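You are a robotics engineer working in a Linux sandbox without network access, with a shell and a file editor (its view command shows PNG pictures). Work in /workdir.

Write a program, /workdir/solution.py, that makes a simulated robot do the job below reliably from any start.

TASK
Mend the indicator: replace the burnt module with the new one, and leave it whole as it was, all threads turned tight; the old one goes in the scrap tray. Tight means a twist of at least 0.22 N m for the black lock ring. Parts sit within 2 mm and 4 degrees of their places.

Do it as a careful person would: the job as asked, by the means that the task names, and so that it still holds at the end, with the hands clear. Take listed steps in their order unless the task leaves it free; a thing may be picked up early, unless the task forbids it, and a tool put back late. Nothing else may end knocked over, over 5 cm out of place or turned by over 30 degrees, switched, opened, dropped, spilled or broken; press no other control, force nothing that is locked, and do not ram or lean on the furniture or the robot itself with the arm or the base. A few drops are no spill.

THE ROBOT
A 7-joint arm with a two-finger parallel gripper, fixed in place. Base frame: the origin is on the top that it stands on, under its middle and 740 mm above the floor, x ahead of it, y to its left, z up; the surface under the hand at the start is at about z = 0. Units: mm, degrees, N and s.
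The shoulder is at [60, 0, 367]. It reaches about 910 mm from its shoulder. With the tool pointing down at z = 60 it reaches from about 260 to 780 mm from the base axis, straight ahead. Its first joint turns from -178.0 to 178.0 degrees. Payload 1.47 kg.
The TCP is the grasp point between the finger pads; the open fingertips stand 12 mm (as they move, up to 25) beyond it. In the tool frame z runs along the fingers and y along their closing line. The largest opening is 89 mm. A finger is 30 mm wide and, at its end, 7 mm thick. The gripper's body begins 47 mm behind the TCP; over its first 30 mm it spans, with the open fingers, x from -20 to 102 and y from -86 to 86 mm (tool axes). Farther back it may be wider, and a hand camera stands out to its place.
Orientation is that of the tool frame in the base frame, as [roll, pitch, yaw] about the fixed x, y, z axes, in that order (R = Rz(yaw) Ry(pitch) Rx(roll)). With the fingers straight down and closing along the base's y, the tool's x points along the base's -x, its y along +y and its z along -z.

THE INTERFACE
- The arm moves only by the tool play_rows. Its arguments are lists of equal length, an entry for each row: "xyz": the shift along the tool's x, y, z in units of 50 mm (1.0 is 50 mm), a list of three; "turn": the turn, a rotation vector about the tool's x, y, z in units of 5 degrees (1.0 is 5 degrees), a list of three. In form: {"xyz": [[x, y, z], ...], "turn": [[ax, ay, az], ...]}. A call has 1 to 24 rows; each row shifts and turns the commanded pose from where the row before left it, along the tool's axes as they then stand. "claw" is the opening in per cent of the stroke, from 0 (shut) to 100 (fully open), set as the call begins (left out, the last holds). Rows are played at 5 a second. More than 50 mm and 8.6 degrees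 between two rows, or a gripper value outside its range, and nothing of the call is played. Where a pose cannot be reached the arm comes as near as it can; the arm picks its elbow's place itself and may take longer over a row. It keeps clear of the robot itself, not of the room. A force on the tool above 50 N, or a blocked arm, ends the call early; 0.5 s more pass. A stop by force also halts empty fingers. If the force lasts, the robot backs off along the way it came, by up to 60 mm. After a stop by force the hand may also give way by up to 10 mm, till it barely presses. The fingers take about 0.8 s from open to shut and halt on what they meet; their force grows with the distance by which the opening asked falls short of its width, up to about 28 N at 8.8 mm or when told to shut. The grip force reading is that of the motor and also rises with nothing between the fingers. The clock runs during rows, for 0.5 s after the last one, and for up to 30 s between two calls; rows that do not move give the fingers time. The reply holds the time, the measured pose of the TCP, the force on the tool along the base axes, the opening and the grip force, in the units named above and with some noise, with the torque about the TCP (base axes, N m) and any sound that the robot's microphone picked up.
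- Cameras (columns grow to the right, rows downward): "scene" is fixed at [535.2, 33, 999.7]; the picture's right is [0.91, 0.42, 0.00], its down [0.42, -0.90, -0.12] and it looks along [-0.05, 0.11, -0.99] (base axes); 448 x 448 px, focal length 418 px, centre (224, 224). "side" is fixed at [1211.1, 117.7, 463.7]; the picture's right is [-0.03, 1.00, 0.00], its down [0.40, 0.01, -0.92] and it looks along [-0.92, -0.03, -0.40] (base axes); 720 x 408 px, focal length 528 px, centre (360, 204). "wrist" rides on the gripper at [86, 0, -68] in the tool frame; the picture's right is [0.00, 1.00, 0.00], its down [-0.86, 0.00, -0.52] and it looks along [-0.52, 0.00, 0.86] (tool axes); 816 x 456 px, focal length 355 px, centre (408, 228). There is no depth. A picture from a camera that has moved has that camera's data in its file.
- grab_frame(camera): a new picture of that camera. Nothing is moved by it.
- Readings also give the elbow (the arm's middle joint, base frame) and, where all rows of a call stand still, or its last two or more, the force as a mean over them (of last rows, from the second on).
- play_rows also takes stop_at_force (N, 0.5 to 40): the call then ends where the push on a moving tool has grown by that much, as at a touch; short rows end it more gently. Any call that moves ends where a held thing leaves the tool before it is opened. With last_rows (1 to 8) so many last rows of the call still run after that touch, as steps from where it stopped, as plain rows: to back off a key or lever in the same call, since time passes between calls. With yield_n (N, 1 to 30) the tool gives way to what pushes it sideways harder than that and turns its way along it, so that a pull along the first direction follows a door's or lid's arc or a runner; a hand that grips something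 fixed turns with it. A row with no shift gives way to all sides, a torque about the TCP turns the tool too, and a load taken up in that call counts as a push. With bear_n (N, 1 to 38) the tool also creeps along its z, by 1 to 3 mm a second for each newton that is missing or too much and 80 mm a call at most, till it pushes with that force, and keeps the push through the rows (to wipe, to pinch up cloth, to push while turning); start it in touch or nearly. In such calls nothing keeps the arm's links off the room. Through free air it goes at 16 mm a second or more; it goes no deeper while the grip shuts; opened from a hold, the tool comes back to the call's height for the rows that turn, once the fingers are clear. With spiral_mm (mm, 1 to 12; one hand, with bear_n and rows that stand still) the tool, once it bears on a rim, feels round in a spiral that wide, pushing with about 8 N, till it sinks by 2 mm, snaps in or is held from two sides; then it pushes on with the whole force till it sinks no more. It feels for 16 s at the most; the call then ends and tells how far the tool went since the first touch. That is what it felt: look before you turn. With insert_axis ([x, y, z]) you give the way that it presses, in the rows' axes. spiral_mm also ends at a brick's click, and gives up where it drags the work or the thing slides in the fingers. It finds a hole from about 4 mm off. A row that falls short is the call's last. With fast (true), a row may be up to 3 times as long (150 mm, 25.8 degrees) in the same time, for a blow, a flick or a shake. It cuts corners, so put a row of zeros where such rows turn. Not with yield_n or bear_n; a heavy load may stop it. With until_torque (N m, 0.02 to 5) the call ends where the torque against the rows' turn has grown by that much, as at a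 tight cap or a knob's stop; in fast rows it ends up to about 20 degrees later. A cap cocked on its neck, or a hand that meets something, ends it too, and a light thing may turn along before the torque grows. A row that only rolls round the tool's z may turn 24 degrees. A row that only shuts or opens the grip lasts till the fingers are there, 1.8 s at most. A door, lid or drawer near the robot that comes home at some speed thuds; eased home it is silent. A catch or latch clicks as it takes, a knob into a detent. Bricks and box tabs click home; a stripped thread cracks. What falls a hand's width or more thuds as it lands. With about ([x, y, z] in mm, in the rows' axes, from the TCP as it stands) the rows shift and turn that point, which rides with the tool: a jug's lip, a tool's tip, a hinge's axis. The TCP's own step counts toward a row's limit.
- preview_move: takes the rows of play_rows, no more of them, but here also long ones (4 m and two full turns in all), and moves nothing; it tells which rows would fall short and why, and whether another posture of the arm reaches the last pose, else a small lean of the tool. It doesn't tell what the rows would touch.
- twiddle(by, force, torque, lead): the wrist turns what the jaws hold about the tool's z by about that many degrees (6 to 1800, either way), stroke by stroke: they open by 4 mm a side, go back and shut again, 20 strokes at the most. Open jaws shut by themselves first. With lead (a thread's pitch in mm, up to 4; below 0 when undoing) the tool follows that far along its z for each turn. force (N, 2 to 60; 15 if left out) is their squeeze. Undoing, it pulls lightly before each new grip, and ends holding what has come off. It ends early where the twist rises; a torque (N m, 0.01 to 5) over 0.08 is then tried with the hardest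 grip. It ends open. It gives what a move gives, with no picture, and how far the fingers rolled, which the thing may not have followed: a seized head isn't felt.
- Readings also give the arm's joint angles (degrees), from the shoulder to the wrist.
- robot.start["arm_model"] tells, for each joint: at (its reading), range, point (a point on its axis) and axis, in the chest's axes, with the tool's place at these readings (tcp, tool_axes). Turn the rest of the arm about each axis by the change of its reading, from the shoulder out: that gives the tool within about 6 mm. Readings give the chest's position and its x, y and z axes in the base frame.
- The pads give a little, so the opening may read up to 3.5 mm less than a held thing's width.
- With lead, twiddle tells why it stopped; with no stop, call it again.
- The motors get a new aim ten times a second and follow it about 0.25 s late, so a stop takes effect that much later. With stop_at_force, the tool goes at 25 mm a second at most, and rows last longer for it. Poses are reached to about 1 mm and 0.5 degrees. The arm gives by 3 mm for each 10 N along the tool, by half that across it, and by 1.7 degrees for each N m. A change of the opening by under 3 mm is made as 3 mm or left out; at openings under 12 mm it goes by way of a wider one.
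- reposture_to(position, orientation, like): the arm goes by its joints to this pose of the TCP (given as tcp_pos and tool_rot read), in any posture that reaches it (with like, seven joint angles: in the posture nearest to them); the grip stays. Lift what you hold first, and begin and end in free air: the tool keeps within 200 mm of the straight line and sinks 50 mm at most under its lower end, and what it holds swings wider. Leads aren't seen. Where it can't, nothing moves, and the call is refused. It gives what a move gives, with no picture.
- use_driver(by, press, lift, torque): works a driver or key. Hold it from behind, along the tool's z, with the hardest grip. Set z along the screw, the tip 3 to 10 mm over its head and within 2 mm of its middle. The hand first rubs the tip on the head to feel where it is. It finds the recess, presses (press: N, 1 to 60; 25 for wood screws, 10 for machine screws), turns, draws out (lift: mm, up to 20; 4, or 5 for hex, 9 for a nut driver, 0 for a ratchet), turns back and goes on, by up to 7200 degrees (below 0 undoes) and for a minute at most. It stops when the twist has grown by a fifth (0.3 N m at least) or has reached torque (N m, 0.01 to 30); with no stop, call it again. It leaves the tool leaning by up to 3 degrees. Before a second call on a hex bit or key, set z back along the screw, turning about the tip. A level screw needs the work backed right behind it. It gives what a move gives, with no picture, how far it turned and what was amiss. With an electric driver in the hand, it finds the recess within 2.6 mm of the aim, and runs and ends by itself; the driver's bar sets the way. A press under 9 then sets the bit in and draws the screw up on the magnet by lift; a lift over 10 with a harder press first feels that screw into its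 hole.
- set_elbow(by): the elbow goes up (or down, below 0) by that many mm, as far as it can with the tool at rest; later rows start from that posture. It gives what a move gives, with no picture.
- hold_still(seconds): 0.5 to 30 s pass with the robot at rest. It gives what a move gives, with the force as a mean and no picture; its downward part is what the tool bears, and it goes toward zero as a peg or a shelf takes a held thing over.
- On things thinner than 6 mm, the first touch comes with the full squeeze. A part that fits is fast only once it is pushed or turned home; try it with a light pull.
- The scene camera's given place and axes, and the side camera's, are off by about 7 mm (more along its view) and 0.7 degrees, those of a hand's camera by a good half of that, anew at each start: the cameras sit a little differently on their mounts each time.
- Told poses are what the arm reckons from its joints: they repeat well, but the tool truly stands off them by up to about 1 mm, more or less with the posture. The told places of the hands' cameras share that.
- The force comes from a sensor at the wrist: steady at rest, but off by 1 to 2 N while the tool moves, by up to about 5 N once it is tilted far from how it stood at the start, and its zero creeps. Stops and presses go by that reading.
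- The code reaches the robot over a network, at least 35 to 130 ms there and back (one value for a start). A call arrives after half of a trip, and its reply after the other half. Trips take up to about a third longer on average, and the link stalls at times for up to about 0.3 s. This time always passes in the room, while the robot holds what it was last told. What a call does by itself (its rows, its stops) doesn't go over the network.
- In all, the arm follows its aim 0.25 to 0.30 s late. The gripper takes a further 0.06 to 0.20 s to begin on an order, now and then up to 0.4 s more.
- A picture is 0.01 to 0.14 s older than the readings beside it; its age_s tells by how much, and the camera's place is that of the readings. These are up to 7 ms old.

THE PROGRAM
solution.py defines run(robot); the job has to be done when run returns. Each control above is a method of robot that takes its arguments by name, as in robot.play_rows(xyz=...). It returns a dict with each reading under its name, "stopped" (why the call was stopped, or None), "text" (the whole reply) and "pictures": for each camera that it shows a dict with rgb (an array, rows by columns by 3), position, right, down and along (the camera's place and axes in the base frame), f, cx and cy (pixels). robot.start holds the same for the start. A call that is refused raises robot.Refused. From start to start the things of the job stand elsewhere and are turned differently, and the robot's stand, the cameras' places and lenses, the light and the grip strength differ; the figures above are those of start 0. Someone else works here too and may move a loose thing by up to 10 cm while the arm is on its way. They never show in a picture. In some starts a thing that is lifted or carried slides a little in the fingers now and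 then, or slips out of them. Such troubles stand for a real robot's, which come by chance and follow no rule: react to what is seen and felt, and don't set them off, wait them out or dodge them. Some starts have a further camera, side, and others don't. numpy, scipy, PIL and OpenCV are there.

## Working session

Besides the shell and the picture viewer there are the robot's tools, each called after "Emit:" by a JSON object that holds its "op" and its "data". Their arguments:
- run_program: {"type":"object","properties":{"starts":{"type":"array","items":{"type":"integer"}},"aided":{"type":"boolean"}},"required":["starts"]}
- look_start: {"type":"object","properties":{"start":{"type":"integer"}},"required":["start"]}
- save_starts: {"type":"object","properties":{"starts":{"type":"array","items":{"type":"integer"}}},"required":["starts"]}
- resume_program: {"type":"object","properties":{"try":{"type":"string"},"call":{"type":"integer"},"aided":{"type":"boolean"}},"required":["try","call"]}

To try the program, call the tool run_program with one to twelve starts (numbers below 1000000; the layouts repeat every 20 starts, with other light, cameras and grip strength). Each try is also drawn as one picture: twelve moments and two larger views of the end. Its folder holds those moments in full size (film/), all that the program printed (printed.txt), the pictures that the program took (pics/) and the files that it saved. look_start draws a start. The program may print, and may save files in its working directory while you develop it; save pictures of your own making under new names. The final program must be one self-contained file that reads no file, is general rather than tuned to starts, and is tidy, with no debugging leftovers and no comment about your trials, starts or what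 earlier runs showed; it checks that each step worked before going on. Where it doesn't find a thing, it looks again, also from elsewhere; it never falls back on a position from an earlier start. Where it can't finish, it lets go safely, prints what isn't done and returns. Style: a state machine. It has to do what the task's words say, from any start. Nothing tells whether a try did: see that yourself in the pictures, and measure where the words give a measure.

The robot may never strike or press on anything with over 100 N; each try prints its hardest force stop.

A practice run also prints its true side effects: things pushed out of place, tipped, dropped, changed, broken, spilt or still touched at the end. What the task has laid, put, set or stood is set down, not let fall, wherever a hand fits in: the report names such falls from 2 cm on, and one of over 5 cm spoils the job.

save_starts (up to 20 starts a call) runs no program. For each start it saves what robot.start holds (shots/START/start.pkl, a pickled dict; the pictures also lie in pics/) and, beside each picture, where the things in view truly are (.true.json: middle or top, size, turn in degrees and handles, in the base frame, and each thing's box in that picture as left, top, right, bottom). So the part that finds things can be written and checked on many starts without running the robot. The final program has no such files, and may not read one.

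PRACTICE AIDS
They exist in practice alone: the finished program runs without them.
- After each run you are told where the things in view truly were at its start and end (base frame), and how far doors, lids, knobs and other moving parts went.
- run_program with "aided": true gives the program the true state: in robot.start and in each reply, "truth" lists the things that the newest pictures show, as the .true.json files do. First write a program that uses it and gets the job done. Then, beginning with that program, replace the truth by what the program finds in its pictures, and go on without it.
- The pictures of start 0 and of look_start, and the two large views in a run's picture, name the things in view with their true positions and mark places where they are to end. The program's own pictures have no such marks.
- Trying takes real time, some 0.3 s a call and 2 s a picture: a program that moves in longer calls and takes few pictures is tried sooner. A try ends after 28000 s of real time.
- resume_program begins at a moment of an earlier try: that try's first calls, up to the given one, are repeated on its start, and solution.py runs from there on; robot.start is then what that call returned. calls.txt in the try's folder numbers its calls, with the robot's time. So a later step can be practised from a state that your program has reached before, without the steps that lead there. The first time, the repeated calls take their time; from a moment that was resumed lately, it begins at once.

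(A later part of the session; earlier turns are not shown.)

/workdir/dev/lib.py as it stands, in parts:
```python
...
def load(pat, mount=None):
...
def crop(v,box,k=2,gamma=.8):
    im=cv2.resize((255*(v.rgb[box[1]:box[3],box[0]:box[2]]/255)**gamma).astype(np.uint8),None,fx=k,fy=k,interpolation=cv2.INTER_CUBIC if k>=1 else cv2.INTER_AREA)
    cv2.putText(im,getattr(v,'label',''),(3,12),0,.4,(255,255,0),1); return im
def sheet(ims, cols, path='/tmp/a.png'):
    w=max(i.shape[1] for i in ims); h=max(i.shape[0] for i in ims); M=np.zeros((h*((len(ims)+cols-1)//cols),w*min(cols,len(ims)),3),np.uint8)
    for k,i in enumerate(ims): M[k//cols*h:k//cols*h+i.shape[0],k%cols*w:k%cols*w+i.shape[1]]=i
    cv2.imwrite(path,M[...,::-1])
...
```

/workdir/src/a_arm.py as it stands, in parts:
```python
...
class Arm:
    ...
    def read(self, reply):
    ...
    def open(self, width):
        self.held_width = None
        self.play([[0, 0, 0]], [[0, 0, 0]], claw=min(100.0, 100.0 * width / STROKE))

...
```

```bash
cd /workdir && head -190 runs/019_start30/printed.txt | cut -c1-210
```

```text
   0.0 SURVEY lockring q [-42. -12.   7. 126.   2.  66. 144.]
  23.4   cal [-1.56  3.12  0.22  0.23  0.15  0.04] score 0.94 [499.81  19.58   0.13] ([500.0, 20.0, 65.0], 'tilt', 0, 'yaw', 180.0)
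  39.8   cal [-1.69  2.68  0.46  0.27  0.12  0.09] score 0.92 [499.94  19.57   0.17] ([500.0, 20.0, 65.0], 'tilt', 0, 'yaw', 180.0)
  39.8 UNSCREW lockring q [-33.  18.  35. 134. -19.  32. -86.]
  49.9   feel -22.5 False [500.1  19.8  58.6] p -0.3 [0.0, 0.0, 0.5] 
  53.9   turn (-160.0, 20.0) {} False by -160.2 [500.   20.   59.3] [-1.0, 0.0, -0.1] Tz 0.03 w 57.0
  64.4   turn (-160.0, 20.0) {} False by -160.1 [499.9  20.2  60.3] [-0.9, -0.3, 0.8] Tz 0.03 w 57.0
  74.9   turn (-160.0, 20.0) {} False by -160.1 [500.   20.2  60.9] [-0.4, -0.6, 0.3] Tz 0.02 w 57.7
  76.1   feel 5.0 True [500.   20.2  60.9] p 0.1 [-0.4, -0.4, 0.2] foot 37.7 off [-0.03  0.  ]
  87.6   turn (-160.0, 20.0) {} False by -160.3 [500.2  20.2  62.9] [1.7, 2.0, 0.3] Tz -0.01 w 57.7
  89.0   feel 5.0 True [500.2  20.2  62.9] p 0.1 [0.0, 2.4, 0.3] foot 38.6 off [-0.06  0.01]
  99.5   turn (-160.0, 20.0) {} False by -160.2 [500.   20.3  63.8] [-0.7, 1.2, 1.8] Tz 0.04 w 58.1
 100.6   feel 5.0 True [500.1  20.2  63.8] p 0.5 [-0.6, 2.4, 0.1] foot 39.4 off [ 0.05 -0.06]
 114.3   turn (-160.0, 20.0) {} False by -160.1 [499.8  19.6  63.8] [0.2, -0.2, 0.0] Tz 0.01 w 58.1
 115.9   feel 5.0 False [499.3  19.5  69. ] p -0.5 [0.2, -0.3, 0.0] foot 45.2 off [-0.5 -0.1]
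 115.9 PARK lockring q [-32.  30.  31. 132. -37.  26. -53.]
 122.7   load [500.21 149.98  63.27] moved [-0.34 -0.2  -0.27] lean -0.5>0.3 w 58.1 #10 T ([501.0, 150.0, 63.0], 'tilt', 0, 'yaw', -4.0)
 127.5   feel -48.1 False [500.1 150.1  31.3] p 0.1 [0.5, -0.5, 0.2] foot 7.8
 130.2   feel -14.0 True [500.1 150.2  23.8] p 0.1 [0.3, -0.6, 0.6] foot 0.3
 133.0 LOCATE lockring q [ -7.  30.  24. 128. -27.  26.  20.]
 142.2   study lock ring True like 0.71/0.71 n2 [499.97 150.14   8.03] tilt 0.3 #12 T ([500.0, 150.0, 8.0], 'tilt', 0, 'yaw', -4.0)
 142.2 PICK dome q [ -7.  30.  24. 128. -26.  27.  18.]
 153.7   feel -37.1 False [500.   18.5  82.5] p 0.5 [0.2, -0.2, 0.1] 
 154.8   measure dome [499.74  19.81  65.5 ] d [-0.21  0.23 -0.  ] tcp [499.9  18.6  82.6] h 2.9 p 0.5 w 62.6 #13 T ([500.0, 20.0, 65.0], 'tilt', 0, 'yaw', 180.0)
 157.2   measure dome [499.74  18.34  65.5 ] d [-0.25 -0.11 -0.  ] tcp [499.9  18.5  82.7] h 2.9 p 0.5 w 42.0 #14 T ([500.0, 18.0, 65.0], 'tilt', 0, 'yaw', 180.0)
 157.2 PARK dome q [-20.  24.  20. 134. -22.  23.  16.]
 163.6   load [639.84 100.53  76.6 ] moved [ 0. -0.  0.] lean 0.5>0.5 w 42.0 #15 T ([640.0, 100.0, 77.0], 'tilt', 1, 'yaw', 164.0)
 168.3   feel -47.9 False [641.5  99.8  45.8] p 0.7 [0.0, -0.3, 0.2] foot 7.1
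 170.8   feel -14.0 True [641.1  99.6  38.7] p 0.7 [0.1, -0.2, 0.7] foot 0.0
 173.5 LOCATE dome q [ -5.  45.  17.  98. -20.  39.  35.]
 182.6   study dome True like 0.94/0.94 n2 [641.15  99.38  21.56] tilt 0.9 #17 T ([641.0, 99.0, 21.0], 'tilt', 0, 'yaw', 164.0)
 182.6 PICK diffuser q [ -6.  43.  18.  98. -18.  42.  34.]
 190.4   feel -22.4 False [499.9  19.1  90.8] p -0.3 [0.5, -0.3, 0.2] 
 191.5   measure diffuser [500.09  19.02  69.85] d [ 0.15 -0.56 -0.  ] tcp [499.7  19.1  90.5] h 2.7 p -0.2 w 50.0 #18 T ([500.0, 19.0, 70.0], 'tilt', 0, 'yaw', 180.0)
 194.5   measure diffuser [499.99  19.07  69.85] d [ 0.03 -0.02 -0.  ] tcp [499.6  19.   90.6] h 2.6 p -0.3 w 35.7 #19 T ([500.0, 19.0, 70.0], 'tilt', 0, 'yaw', 180.0)
 194.5 PARK diffuser q [-22.  24.  22. 134. -20.  26.  14.]
 200.3   load [389.46 140.37  63.25] moved [-0.  0. -0.] lean -0.3>-0.3 w 35.7 #20 T ([390.0, 140.0, 63.0], 'tilt', 0, 'yaw', 164.0)
 204.9   feel -48.0 False [389.7 139.3  34.8] p -0.2 [0.2, -0.6, 0.3] foot 6.2
 207.2   feel -14.0 True [390.  139.7  28.6] p -0.2 [-0.2, -0.1, 0.8] foot -0.0
 210.1 LOCATE diffuser q [ -6.  16.  24. 150. -23.  16.  53.]
 219.4   study diffuser True like 0.92/0.92 n2 [390.17 139.44   7.51] tilt 0.5 #22 T ([390.0, 140.0, 8.0], 'tilt', 0, 'yaw', 164.0)
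 219.4 PICK reflector q [ -6.  16.  24. 151. -24.  16.  53.]
 226.4   feel -28.5 False [500.   19.5  74.9] p -0.0 [0.2, -0.5, 0.3] 
 227.5   measure reflector [499.74  19.01  56.  ] d [-0.2  -0.57 -0.  ] tcp [499.6  19.5  74.7] h 2.3 p -0.0 w 49.7 #23 T ([500.0, 19.0, 56.0], 'tilt', 0, 'yaw', 180.0)
 230.4   measure reflector [499.75  19.39  56.  ] d [-0.2  -0.05 -0.  ] tcp [499.7  19.5  74.8] h 2.3 p -0.0 w 35.3 #24 T ([500.0, 19.0, 56.0], 'tilt', 0, 'yaw', 180.0)
 230.4 PARK reflector q [-22.  26.  22. 134. -25.  24.  19.]
 235.7   load [500.18 -79.79  67.4 ] moved [-0. -0. -0.] lean 0.0>-0.0 w 35.3 #25 T ([500.0, -80.0, 67.0], 'tilt', 1, 'yaw', -165.0)
 240.5   feel -48.2 False [500.2 -80.4  37.4] p -0.1 [0.3, -0.7, 0.3] foot 6.6
 243.0   feel -14.0 True [500.  -80.3  31.1] p -0.1 [0.1, -0.3, 0.7] foot 0.3
 245.6 LOCATE reflector q [-35.  27.  22. 132. -24.  25. -10.]
 254.0   study reflector True like 0.80/0.80 n2 [499.98 -80.12  11.6 ] tilt 1.5 #27 T ([500.0, -80.0, 12.0], 'tilt', 0, 'yaw', -166.0)
 254.0 PICK burntmodule q [-36.  26.  23. 132. -24.  26. -10.]
 263.0   feel -19.4 False [500.5  19.5  75.6] p 0.4 [-0.1, -0.6, 0.0] 
 264.1   measure burnt module [499.74  19.67  50.7 ] d [-0.2  0.1  0. ] tcp [500.3  19.4  75.7] h 2.7 p 0.4 w 36.0 #28 T ([500.0, 20.0, 51.0], 'tilt', 0, 'yaw', 180.0)
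 266.5   measure burnt module [499.74  19.2   50.7 ] d [-0.21 -0.09  0.  ] tcp [500.3  19.4  75.7] h 2.7 p 0.4 w 22.0 #29 T ([500.0, 19.0, 51.0], 'tilt', 0, 'yaw', 180.0)
 266.5 SCRAP burntmodule q [-20.  26.  20. 134. -23.  23.  17.]
 274.1   tray scrap tray [279.42 -71.67   0.1 ] T [280.0, -70.0, 10.0]
 276.6   load [279.26 -71.36  62.2 ] moved [ 0. -0. -0.] lean 0.4>0.4 w 22.0 #31 T ([280.0, -72.0, 62.0], 'tilt', 0, 'yaw', 159.0)
 280.7   feel -43.5 False [280.4 -71.8  42.6] p 0.4 [0.2, -0.4, -0.1] foot 10.9
 283.1   feel -14.0 True [279.9 -71.3  35.8] p 0.4 [0.4, -0.5, 0.2] foot 4.1
 285.9 LOCATE burntmodule q [-38.  -1.  21. 176.   5.   4.  -3.]
 295.2   study burnt module True like 0.82/0.82 n2 [279.25 -71.43  10.79] tilt 2.4 #33 T ([280.0, -71.0, 11.0], 'tilt', 0, 'yaw', 159.0)
 306.1   tray spares tray [652.4  -40.07 168.9 ] T [652.0, -40.0, 10.0]
 306.1 LOCATE newmodule q [-9. 39.  6. 97. -6. 44.  4.]
 315.0   study new module True like 0.85/0.85 n2 [651.92 -40.08  11.09] tilt 1.1 #36 T ([652.0, -40.0, 11.0], 'tilt', 0, 'yaw', 169.0)
 315.0 PICK newmodule q [-10.  44.   8.  97.  -8.  40.   5.]
 322.6   feel -43.6 False [651.7 -40.3  35.7] p -0.3 [0.0, -0.5, -0.1] 
 324.9   measure new module [651.79 -40.38  11.09] d [-0.1   0.08 -0.  ] tcp [651.6 -40.4  35.4] h -3.5 p -0.3 w 21.7 #37 T ([652.0, -41.0, 11.0], 'tilt', 0, 'yaw', 169.0)
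 324.9 SEAT newmodule q [-10.  50.   7.  95.  -9.  36.   5.]
 329.7   load [500.27  19.75  67.  ] moved [-0. -0. -0.] lean 0.7>0.7 w 21.7 #38 T ([501.0, 20.0, 67.0], 'tilt', 1, 'yaw', 174.0)
 333.3   feel -11.0 True [499.2  20.2  75.4] p 1.1 [0.0, -0.1, 0.3] foot 44.4 off [0.23 0.68]
 335.6 LOCATE newmodule q [ -8.  21.  10. 136.  -9.  23.   6.]
 345.0   study new module True like 0.93/0.93 n2 [500.16  19.88  51.07] tilt 2.3 #40 T ([501.0, 20.0, 51.0], 'tilt', 0, 'yaw', 175.0)
 345.0 LOCATE reflector q [-10.  17.  12. 135.  -7.  28.   5.]
 354.2   study reflector True like 0.80/0.80 n2 [499.87 -80.09  11.53] tilt 1.5 #42 T ([500.0, -80.0, 12.0], 'tilt', 0, 'yaw', -166.0)
 354.2 PICK reflector q [-20.  24.   8. 133.  -9.  23. -21.]
 361.2   feel -48.0 False [499.4 -80.7  30.3] p 0.2 [0.6, -0.3, 0.0] 
 364.5   measure reflector [499.69 -80.44  11.53] d [-0.29 -0.02  0.  ] tcp [499.4 -80.6  30.2] h 17.3 p 0.2 w 35.3 #43 T ([500.0, -80.0, 12.0], 'tilt', 0, 'yaw', -166.0)
 364.5 SEAT reflector q [-18.  33.   6. 131. -11.  16. -19.]
 369.2   load [499.6   19.7   82.13] moved [0. 0. 0.] lean -0.9>-0.9 w 35.3 #44 T ([500.0, 20.0, 83.0], 'tilt', 1, 'yaw', 179.0)
 378.4   feel -21.2 True [499.8  18.9  74.4] p -0.7 [0.2, 0.2, 0.7] foot 43.7 off [ 0.08 -0.  ]
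 380.8 LOCATE reflector q [ -8.  20.  10. 134.  -8.  27.   6.]
 390.3   study reflector True like 0.73/0.73 n2 [499.99  18.98  56.11] tilt 0.8 #46 T ([500.0, 19.0, 56.0], 'tilt', 0, 'yaw', 179.0)
 390.3 LOCATE diffuser q [ -7.  16.   9. 135.  -5.  29.   4.]
 400.1   study diffuser True like 0.92/0.92 n2 [390.26 139.41   7.34] tilt 0.6 #48 T ([390.0, 140.0, 8.0], 'tilt', 0, 'yaw', 164.0)
 400.1 PICK diffuser q [ 16.  14.   6. 151.  -5.  14.  39.]
 405.9   feel -50.3 False [390.2 139.4  28.1] p -0.2 [0.2, -1.0, 0.4] 
 408.8   measure diffuser [389.75 139.42   7.34] d [-0.52 -0.01  0.  ] tcp [390.2 139.4  28.2] h -12.8 p -0.2 w 35.7 #49 T ([390.0, 139.0, 8.0], 'tilt', 0, 'yaw', 164.0)
 408.8 SEAT diffuser q [ 19.  26.   2. 149.  -7.   6.  41.]
 414.1   load [500.81  19.63  88.94] moved [-0. -0.  0.] lean -0.1>-0.1 w 35.7 #50 T ([501.0, 20.0, 90.0], 'tilt', 0, 'yaw', 179.0)
 420.7   feel -13.3 True [500.4  19.6  89.8] p -0.3 [0.5, -0.1, 0.3] foot 61.1 off [-0.15  0.4 ]
 423.2 LOCATE diffuser q [ -1.  18.   3. 135.  -3.  27.   2.]
 432.5   study diffuser True like 0.87/0.87 n2 [500.62  19.53  69.6 ] tilt 0.2 #52 T ([501.0, 20.0, 70.0], 'tilt', 0, 'yaw', 179.0)
 432.5 LOCATE dome q [  1.  14.   2. 135.  -1.  31.   1.]
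 441.1   study dome True like 0.95/0.95 n2 [641.23  99.37  21.21] tilt 1.1 #54 T ([641.0, 99.0, 21.0], 'tilt', 0, 'yaw', 164.0)
 441.1 PICK dome q [12. 42. -2. 98.  3. 40. 20.]
 449.4   feel -38.1 False [641.4  99.7  38.7] p -0.1 [0.0, -0.7, 0.3] 
 452.3   measure dome [641.02  99.78  21.21] d [-0.3 -0.   0. ] tcp [641.4  99.7  38.7] h -13.1 p -0.1 w 42.0 #55 T ([641.0, 100.0, 21.0], 'tilt', 0, 'yaw', 164.0)
 452.3 SEAT dome q [12. 48. -2. 97.  3. 35. 21.]
 457.8   load [499.93  19.96 112.  ] moved [ 0.  0. -0.] lean 0.9>0.9 w 42.0 #56 T ([500.0, 20.0, 112.0], 'tilt', 1, 'yaw', 180.0)
 468.4   feel -40.5 True [501.1  19.8  83.1] p 1.1 [0.4, -0.4, 0.6] foot 44.1 off [ 1.35 -0.11]
 471.1 LOCATE dome q [  4.  16.  -2. 136.   1.  26.  -0.]
 480.2   study dome True like 0.95/0.95 n2 [501.15  19.7   65.3 ] tilt 0.5 #58 T ([501.0, 20.0, 65.0], 'tilt', 0, 'yaw', 179.0)
 480.2 LOCATE lockring q [  3.  14.  -0. 136.   0.  30.   0.]
 491.1   study lock ring True like 0.72/0.72 n2 [499.91 150.08   8.05] tilt 0.4 #60 T ([500.0, 150.0, 8.0], 'tilt', 0, 'yaw', -4.0)
 491.1 PICK lockring q [ 18.  27.   1. 129.  -1.  24.   1.]
 499.9   feel -50.9 False [500.5 150.3  23.3] p 0.1 [0.2, -0.3, 0.3] 
 502.8   measure lock ring [499.86 150.12   8.05] d [-0.02 -0.07  0.  ] tcp [500.3 150.3  23.3] h 18.7 p 0.1 w 58.1 #61 T ([500.0, 150.0, 8.0], 'tilt', 0, 'yaw', -4.0)
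 502.8 SEAT lockring q [ 18.  36.   1. 127.  -2.  17.   1.]
 508.0   load [499.73  19.29 107.75] moved [-0.  0. -0.] lean 0.1>0.1 w 58.1 #62 T ([500.0, 19.0, 108.0], 'tilt', 0, 'yaw', -20.0)
 521.8   feel -53.9 True [500.2  19.9  63.4] p 0.1 [-1.2, -0.3, 1.6] foot 40.2 off [-0.21  0.22]
 524.3 LOCATE lockring q [  7.  22.  -4. 135.   4.  23.  -2.]
 533.4   study lock ring False like 0.42/0.42 n26 [499.94  19.57  48.  ] tilt 0.0 #64 T ([500.0, 20.0, 48.0], 'tilt', 0, 'yaw', -20.0)
 564.6   study lock ring False like 0.00/0.13 n26 [499.94  19.57  48.  ] tilt 0.0 #68 T ([500.0, 20.0, 48.0], 'tilt', 0, 'yaw', -20.0)
 579.8   study lock ring False like 0.01/0.03 n26 [499.94  19.57  48.  ] tilt 0.0 #70 T ([500.0, 20.0, 48.0], 'tilt', 0, 'yaw', -20.0)
 604.5   study lock ring False like 0.00/0.04 n26 [499.94  19.57  48.  ] tilt 0.0 #72 T ([500.0, 20.0, 48.0], 'tilt', 0, 'yaw', -20.0)
 623.5   study lock ring False like 0.10/0.20 n26 [499.94  19.57  48.  ] tilt 0.0 #74 T ([500.0, 20.0, 48.0], 'tilt', 0, 'yaw', -20.0)
 645.5   study lock ring False like 0.08/0.16 n26 [499.94  19.57  48.  ] tilt 0.0 #77 T ([500.0, 20.0, 48.0], 'tilt', 0, 'yaw', -20.0)
 675.5   study lock ring False like 0.08/0.16 n26 [499.94  19.57  48.  ] tilt 0.0 #81 T ([500.0, 20.0, 48.0], 'tilt', 0, 'yaw', -20.0)
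locate: the lock ring is nowhere to be seen
 719.1 LOCATE lockring q [-10.   2. -23. 113.   1.  66.  -1.]
 731.4   study lock ring False like 0.44/0.44 n26 [499.94  19.57  48.  ] tilt 0.0 #90 T ([500.0, 20.0, 48.0], 'tilt', 0, 'yaw', -20.0)
 751.8   study lock ring False like 0.11/0.23 n26 [499.94  19.57  48.  ] tilt 0.0 #93 T ([500.0, 20.0, 48.0], 'tilt', 0, 'yaw', -20.0)
 773.1   study lock ring False like 0.01/0.37 n26 [499.94  19.57  48.  ] tilt 0.0 #96 T ([500.0, 20.0, 48.0], 'tilt', 0, 'yaw', -20.0)
 784.7   study lock ring False like 0.00/0.13 n26 [499.94  19.57  48.  ] tilt 0.0 #98 T ([500.0, 20.0, 48.0], 'tilt', 0, 'yaw', -20.0)
 799.5   study lock ring False like 0.00/0.03 n26 [499.94  19.57  48.  ] tilt 0.0 #100 T ([500.0, 20.0, 48.0], 'tilt', 0, 'yaw', -20.0)
 814.5   study lock ring False like 0.00/0.04 n26 [499.94  19.57  48.  ] tilt 0.0 #102 T ([500.0, 20.0, 48.0], 'tilt', 0, 'yaw', -20.0)
 829.6   study lock ring False like 0.05/0.20 n26 [499.94  19.57  48.  ] tilt 0.0 #104 T ([500.0, 20.0, 48.0], 'tilt', 0, 'yaw', -20.0)
 867.8   study lock ring False like 0.00/0.08 n26 [499.94  19.57  48.  ] tilt 0.0 #109 T ([500.0, 20.0, 48.0], 'tilt', 0, 'yaw', -20.0)
 894.1   study lock ring False like 0.00/0.40 n26 [499.94  19.57  48.  ] tilt 0.0 #111 T ([500.0, 20.0, 48.0], 'tilt', 0, 'yaw', -20.0)
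 935.0   study lock ring False like 0.07/0.17 n26 [499.94  19.57  48.  ] tilt 0.0 #116 T ([500.0, 20.0, 48.0], 'tilt', 0, 'yaw', -20.0)
locate: the lock ring is nowhere to be seen
 965.8 LOCATE lockring q [ 31.   3. -65. 113.   3.  66.  -3.]
 978.2   study lock ring False like 0.43/0.43 n26 [499.94  19.57  48.  ] tilt 0.0 #122 T ([500.0, 20.0, 48.0], 'tilt', 0, 'yaw', -20.0)
 998.2   study lock ring False like 0.12/0.19 n26 [499.94  19.57  48.  ] tilt 0.0 #125 T ([500.0, 20.0, 48.0], 'tilt', 0, 'yaw', -20.0)
1019.6   study lock ring False like 0.00/0.17 n26 [499.94  19.57  48.  ] tilt 0.0 #128 T ([500.0, 20.0, 48.0], 'tilt', 0, 'yaw', -20.0)
1035.5   study lock ring False like 0.10/0.18 n26 [499.94  19.57  48.  ] tilt 0.0 #130 T ([500.0, 20.0, 48.0], 'tilt', 0, 'yaw', -20.0)
1073.3   study lock ring False like 0.00/0.08 n26 [499.94  19.57  48.  ] tilt 0.0 #135 T ([500.0, 20.0, 48.0], 'tilt', 0, 'yaw', -20.0)
locate: there is no way to look there
1073.3 LOCATE lockring q [ 141.  -68. -131.   74.  -53.   62.   15.]
1086.9   study lock ring False like 0.44/0.44 n26 [499.94  19.57  48.  ] tilt 0.0 #137 T ([500.0, 20.0, 48.0], 'tilt', 0, 'yaw', -20.0)
1107.0   study lock ring False like 0.12/0.32 n26 [499.94  19.57  48.  ] tilt 0.0 #140 T ([500.0, 20.0, 48.0], 'tilt', 0, 'yaw', -20.0)
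1129.6   study lock ring False like 0.00/0.11 n26 [499.94  19.57  48.  ] tilt 0.0 #143 T ([500.0, 20.0, 48.0], 'tilt', 0, 'yaw', -20.0)
1145.4   study lock ring False like 0.01/0.15 n26 [499.94  19.57  48.  ] tilt 0.0 #145 T ([500.0, 20.0, 48.0], 'tilt', 0, 'yaw', -20.0)
1166.9   study lock ring False like 0.00/0.04 n26 [499.94  19.57  48.  ] tilt 0.0 #147 T ([500.0, 20.0, 48.0], 'tilt', 0, 'yaw', -20.0)
1182.0   study lock ring False like 0.06/0.19 n26 [499.94  19.57  48.  ] tilt 0.0 #149 T ([500.0, 20.0, 48.0], 'tilt', 0, 'yaw', -20.0)
locate: there is no way to look there
1202.0 LOCATE lockring q [ 99. -54. -79. 123. -54.  79. -50.]
1213.3   study lock ring False like 0.44/0.44 n26 [499.94  19.57  48.  ] tilt 0.0 #154 T ([500.0, 20.0, 48.0], 'tilt', 0, 'yaw', -20.0)
1233.8   study lock ring False like 0.12/0.21 n26 [499.94  19.57  48.  ] tilt 0.0 #157 T ([500.0, 20.0, 48.0], 'tilt', 0, 'yaw', -20.0)
1255.0   study lock ring False like 0.00/0.11 n26 [499.94  19.57  48.  ] tilt 0.0 #160 T ([500.0, 20.0, 48.0], 'tilt', 0, 'yaw', -20.0)
1266.3   study lock ring False like 0.00/0.04 n26 [499.94  19.57  48.  ] tilt 0.0 #162 T ([500.0, 20.0, 48.0], 'tilt', 0, 'yaw', -20.0)
locate: the arm does not get there
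1296.3 LOCATE lockring q [ -31. -112.  -80.  169.  -75.  120.   58.]
1314.6   study lock ring False like 0.44/0.44 n26 [499.94  19.57  48.  ] tilt 0.0 #167 T ([500.0, 20.0, 48.0], 'tilt', 0, 'yaw', -20.0)
1334.2   study lock ring False like 0.12/0.14 n26 [499.94  19.57  48.  ] tilt 0.0 #170 T ([500.0, 20.0, 48.0], 'tilt', 0, 'yaw', -20.0)
1356.3   study lock ring False like 0.01/0.05 n26 [499.94  19.57  48.  ] tilt 0.0 #173 T ([500.0, 20.0, 48.0], 'tilt', 0, 'yaw', -20.0)
1367.2   study lock ring False like 0.00/0.04 n26 [499.94  19.57  48.  ] tilt 0.0 #175 T ([500.0, 20.0, 48.0], 'tilt', 0, 'yaw', -20.0)
1382.4   study lock ring False like 0.10/0.18 n26 [499.94  19.57  48.  ] tilt 0.0 #177 T ([500.0, 20.0, 48.0], 'tilt', 0, 'yaw', -20.0)
locate: there is no way to look there
1401.9 LOCATE lockring q [ 99. -52. -79. 123. -53.  78. -50.]
1413.3   study lock ring False like 0.43/0.43 n26 [499.94  19.57  48.  ] tilt 0.0 #182 T ([500.0, 20.0, 48.0], 'tilt', 0, 'yaw', -20.0)
1431.7   study lock ring False like 0.00/0.39 n26 [499.94  19.57  48.  ] tilt 0.0 #185 T ([500.0, 20.0, 48.0], 'tilt', 0, 'yaw', -20.0)
1448.8   study lock ring False like 0.12/0.15 n26 [499.94  19.57  48.  ] tilt 0.0 #187 T ([500.0, 20.0, 48.0], 'tilt', 0, 'yaw', -20.0)
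1470.6   study lock ring False like 0.00/0.11 n26 [499.94  19.57  48.  ] tilt 0.0 #190 T ([500.0, 20.0, 48.0], 'tilt', 0, 'yaw', -20.0)
1482.0   study lock ring False like 0.00/0.04 n26 [499.94  19.57  48.  ] tilt 0.0 #192 T ([500.0, 20.0, 48.0], 'tilt', 0, 'yaw', -20.0)
locate: the arm does not get there
1511.4 LOCATE lockring q [ -31. -112.  -80.  169.  -76.  119.   59.]
1529.7   study lock ring False like 0.44/0.44 n26 [499.94  19.57  48.  ] tilt 0.0 #197 T ([500.0, 20.0, 48.0], 'tilt', 0, 'yaw', -20.0)
1549.4   study lock ring False like 0.12/0.22 n26 [499.94  19.57  48.  ] tilt 0.0 #200 T ([500.0, 20.0, 48.0], 'tilt', 0, 'yaw', -20.0)
1570.6   study lock ring False like 0.00/0.11 n26 [499.94  19.57  48.  ] tilt 0.0 #203 T ([500.0, 20.0, 48.0], 'tilt', 0, 'yaw', -20.0)
1584.8   study lock ring False like 0.07/0.16 n26 [499.94  19.57  48.  ] tilt 0.0 #205 T ([500.0, 20.0, 48.0], 'tilt', 0, 'yaw', -20.0)
1599.8   study lock ring False like 0.00/0.04 n26 [499.94  19.57  48.  ] tilt 0.0 #207 T ([500.0, 20.0, 48.0], 'tilt', 0, 'yaw', -20.0)
locate: the arm does not get there
1628.8 LOCATE lockring q [ -30. -113.  -80.  168.  -76.  120.   59.]
1647.1   study lock ring False like 0.43/0.43 n26 [499.94  19.57  48.  ] tilt 0.0 #212 T ([500.0, 20.0, 48.0], 'tilt', 0, 'yaw', -20.0)
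1666.9   study lock ring False like 0.12/0.23 n26 [499.94  19.57  48.  ] tilt 0.0 #215 T ([500.0, 20.0, 48.0], 'tilt', 0, 'yaw', -20.0)
1687.7   study lock ring False like 0.01/0.02 n26 [499.94  19.57  48.  ] tilt 0.0 #218 T ([500.0, 20.0, 48.0], 'tilt', 0, 'yaw', -20.0)
1701.7   study lock ring False like 0.04/0.25 n26 [499.94  19.57  48.  ] tilt 0.0 #220 T ([500.0, 20.0, 48.0], 'tilt', 0, 'yaw', -20.0)
1713.7   study lock ring False like 0.10/0.19 n26 [499.94  19.57  48.  ] tilt 0.0 #222 T ([500.0, 20.0, 48.0], 'tilt', 0, 'yaw', -20.0)
locate: the arm does not get there
1744.4 LOCATE lockring q [ -30. -110.  -76.  168.  -72.  118.   59.]
1762.4   study lock ring False like 0.43/0.43 n26 [499.94  19.57  48.  ] tilt 0.0 #227 T ([500.0, 20.0, 48.0], 'tilt', 0, 'yaw', -20.0)
1782.1   study lock ring False like 0.13/0.32 n26 [499.94  19.57  48.  ] tilt 0.0 #230 T ([500.0, 20.0, 48.0], 'tilt', 0, 'yaw', -20.0)
1804.3   study lock ring False like 0.00/0.40 n26 [499.94  19.57  48.  ] tilt 0.0 #233 T ([500.0, 20.0, 48.0], 'tilt', 0, 'yaw', -20.0)
1817.7   study lock ring False like 0.00/0.14 n26 [499.94  19.57  48.  ] tilt 0.0 #235 T ([500.0, 20.0, 48.0], 'tilt', 0, 'yaw', -20.0)
1832.2   study lock ring False like 0.01/0.11 n26 [499.94  19.57  48.  ] tilt 0.0 #237 T ([500.0, 20.0, 48.0], 'tilt', 0, 'yaw', -20.0)
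1853.4   study lock ring False like 0.00/0.04 n26 [499.94  19.57  48.  ] tilt 0.0 #239 T ([500.0, 20.0, 48.0], 'tilt', 0, 'yaw', -20.0)
1868.4   study lock ring False like 0.05/0.19 n26 [499.94  19.57  48.  ] tilt 0.0 #241 T ([500.0, 20.0, 48.0], 'tilt', 0, 'yaw', -20.0)
1920.3   study lock ring False like 0.05/0.20 n26 [499.94  19.57  48.  ] tilt 0.0 #249 T ([500.0, 20.0, 48.0], 'tilt', 0, 'yaw', -20.0)
```

```bash
cd /workdir && cat > /tmp/t.py <<'E'
exec(open('/workdir/dev/lib.py').read())
last={}
for f in sorted(glob.glob('runs/019_start30/shot_*.pkl')):
    d=pickle.load(open(f,'rb'))
    for n in ('burnt module','scrap tray','spares tray'):
        t=d['truth'].get(n)
        if t and last.get(n)!=(t['centre'],t['yaw']): last[n]=(t['centre'],t['yaw']); print(f[-28:],n,last[n],d['pos'])
vs=[load(f'runs/019_start30/shot_{k:03d}*.pkl')[0] for k in (63,64,65,66,68,70,72,74,77,81,85,88)]
sheet([crop(v,(0,0,816,456),.72) for v in vs],3)
E
python3 /tmp/t.py; grep -n -E "STOP|SOUND" runs/019_start30/printed.txt | head; du -sh runs; df -h /workdir | tail -1
```

```text
shot_001_survey_lockring.pkl scrap tray ([280.0, -70.0, 10.0], 180.0) [ 397.5 -236.8  348.4]
shot_002_survey_lockring.pkl spares tray ([652.0, -40.0, 10.0], 169.0) [493.3  22.  339.9]
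/shot_023_pick_reflector.pkl burnt module ([500.0, 20.0, 51.0], 180.0) [499.6  19.5  74.7]
hot_029_pick_burntmodule.pkl burnt module ([500.0, 19.0, 51.0], 180.0) [500.3  19.4  75.7]
ot_030_scrap_burntmodule.pkl burnt module ([279.0, -72.0, 95.0], 159.0) [279.7 -72.5 120. ]
ot_031_scrap_burntmodule.pkl burnt module ([280.0, -72.0, 62.0], 159.0) [279.8 -71.4  87.2]
t_032_locate_burntmodule.pkl burnt module ([280.0, -71.0, 11.0], 159.0) [279.3 -71.5  81.1]
shot_073_locate_lockring.pkl burnt module ([254.0, -55.0, 11.0], 155.0) [251.  -32.3  77.2]
964M	runs
/dev/vda        252G  2.4G   79G   3% /
```

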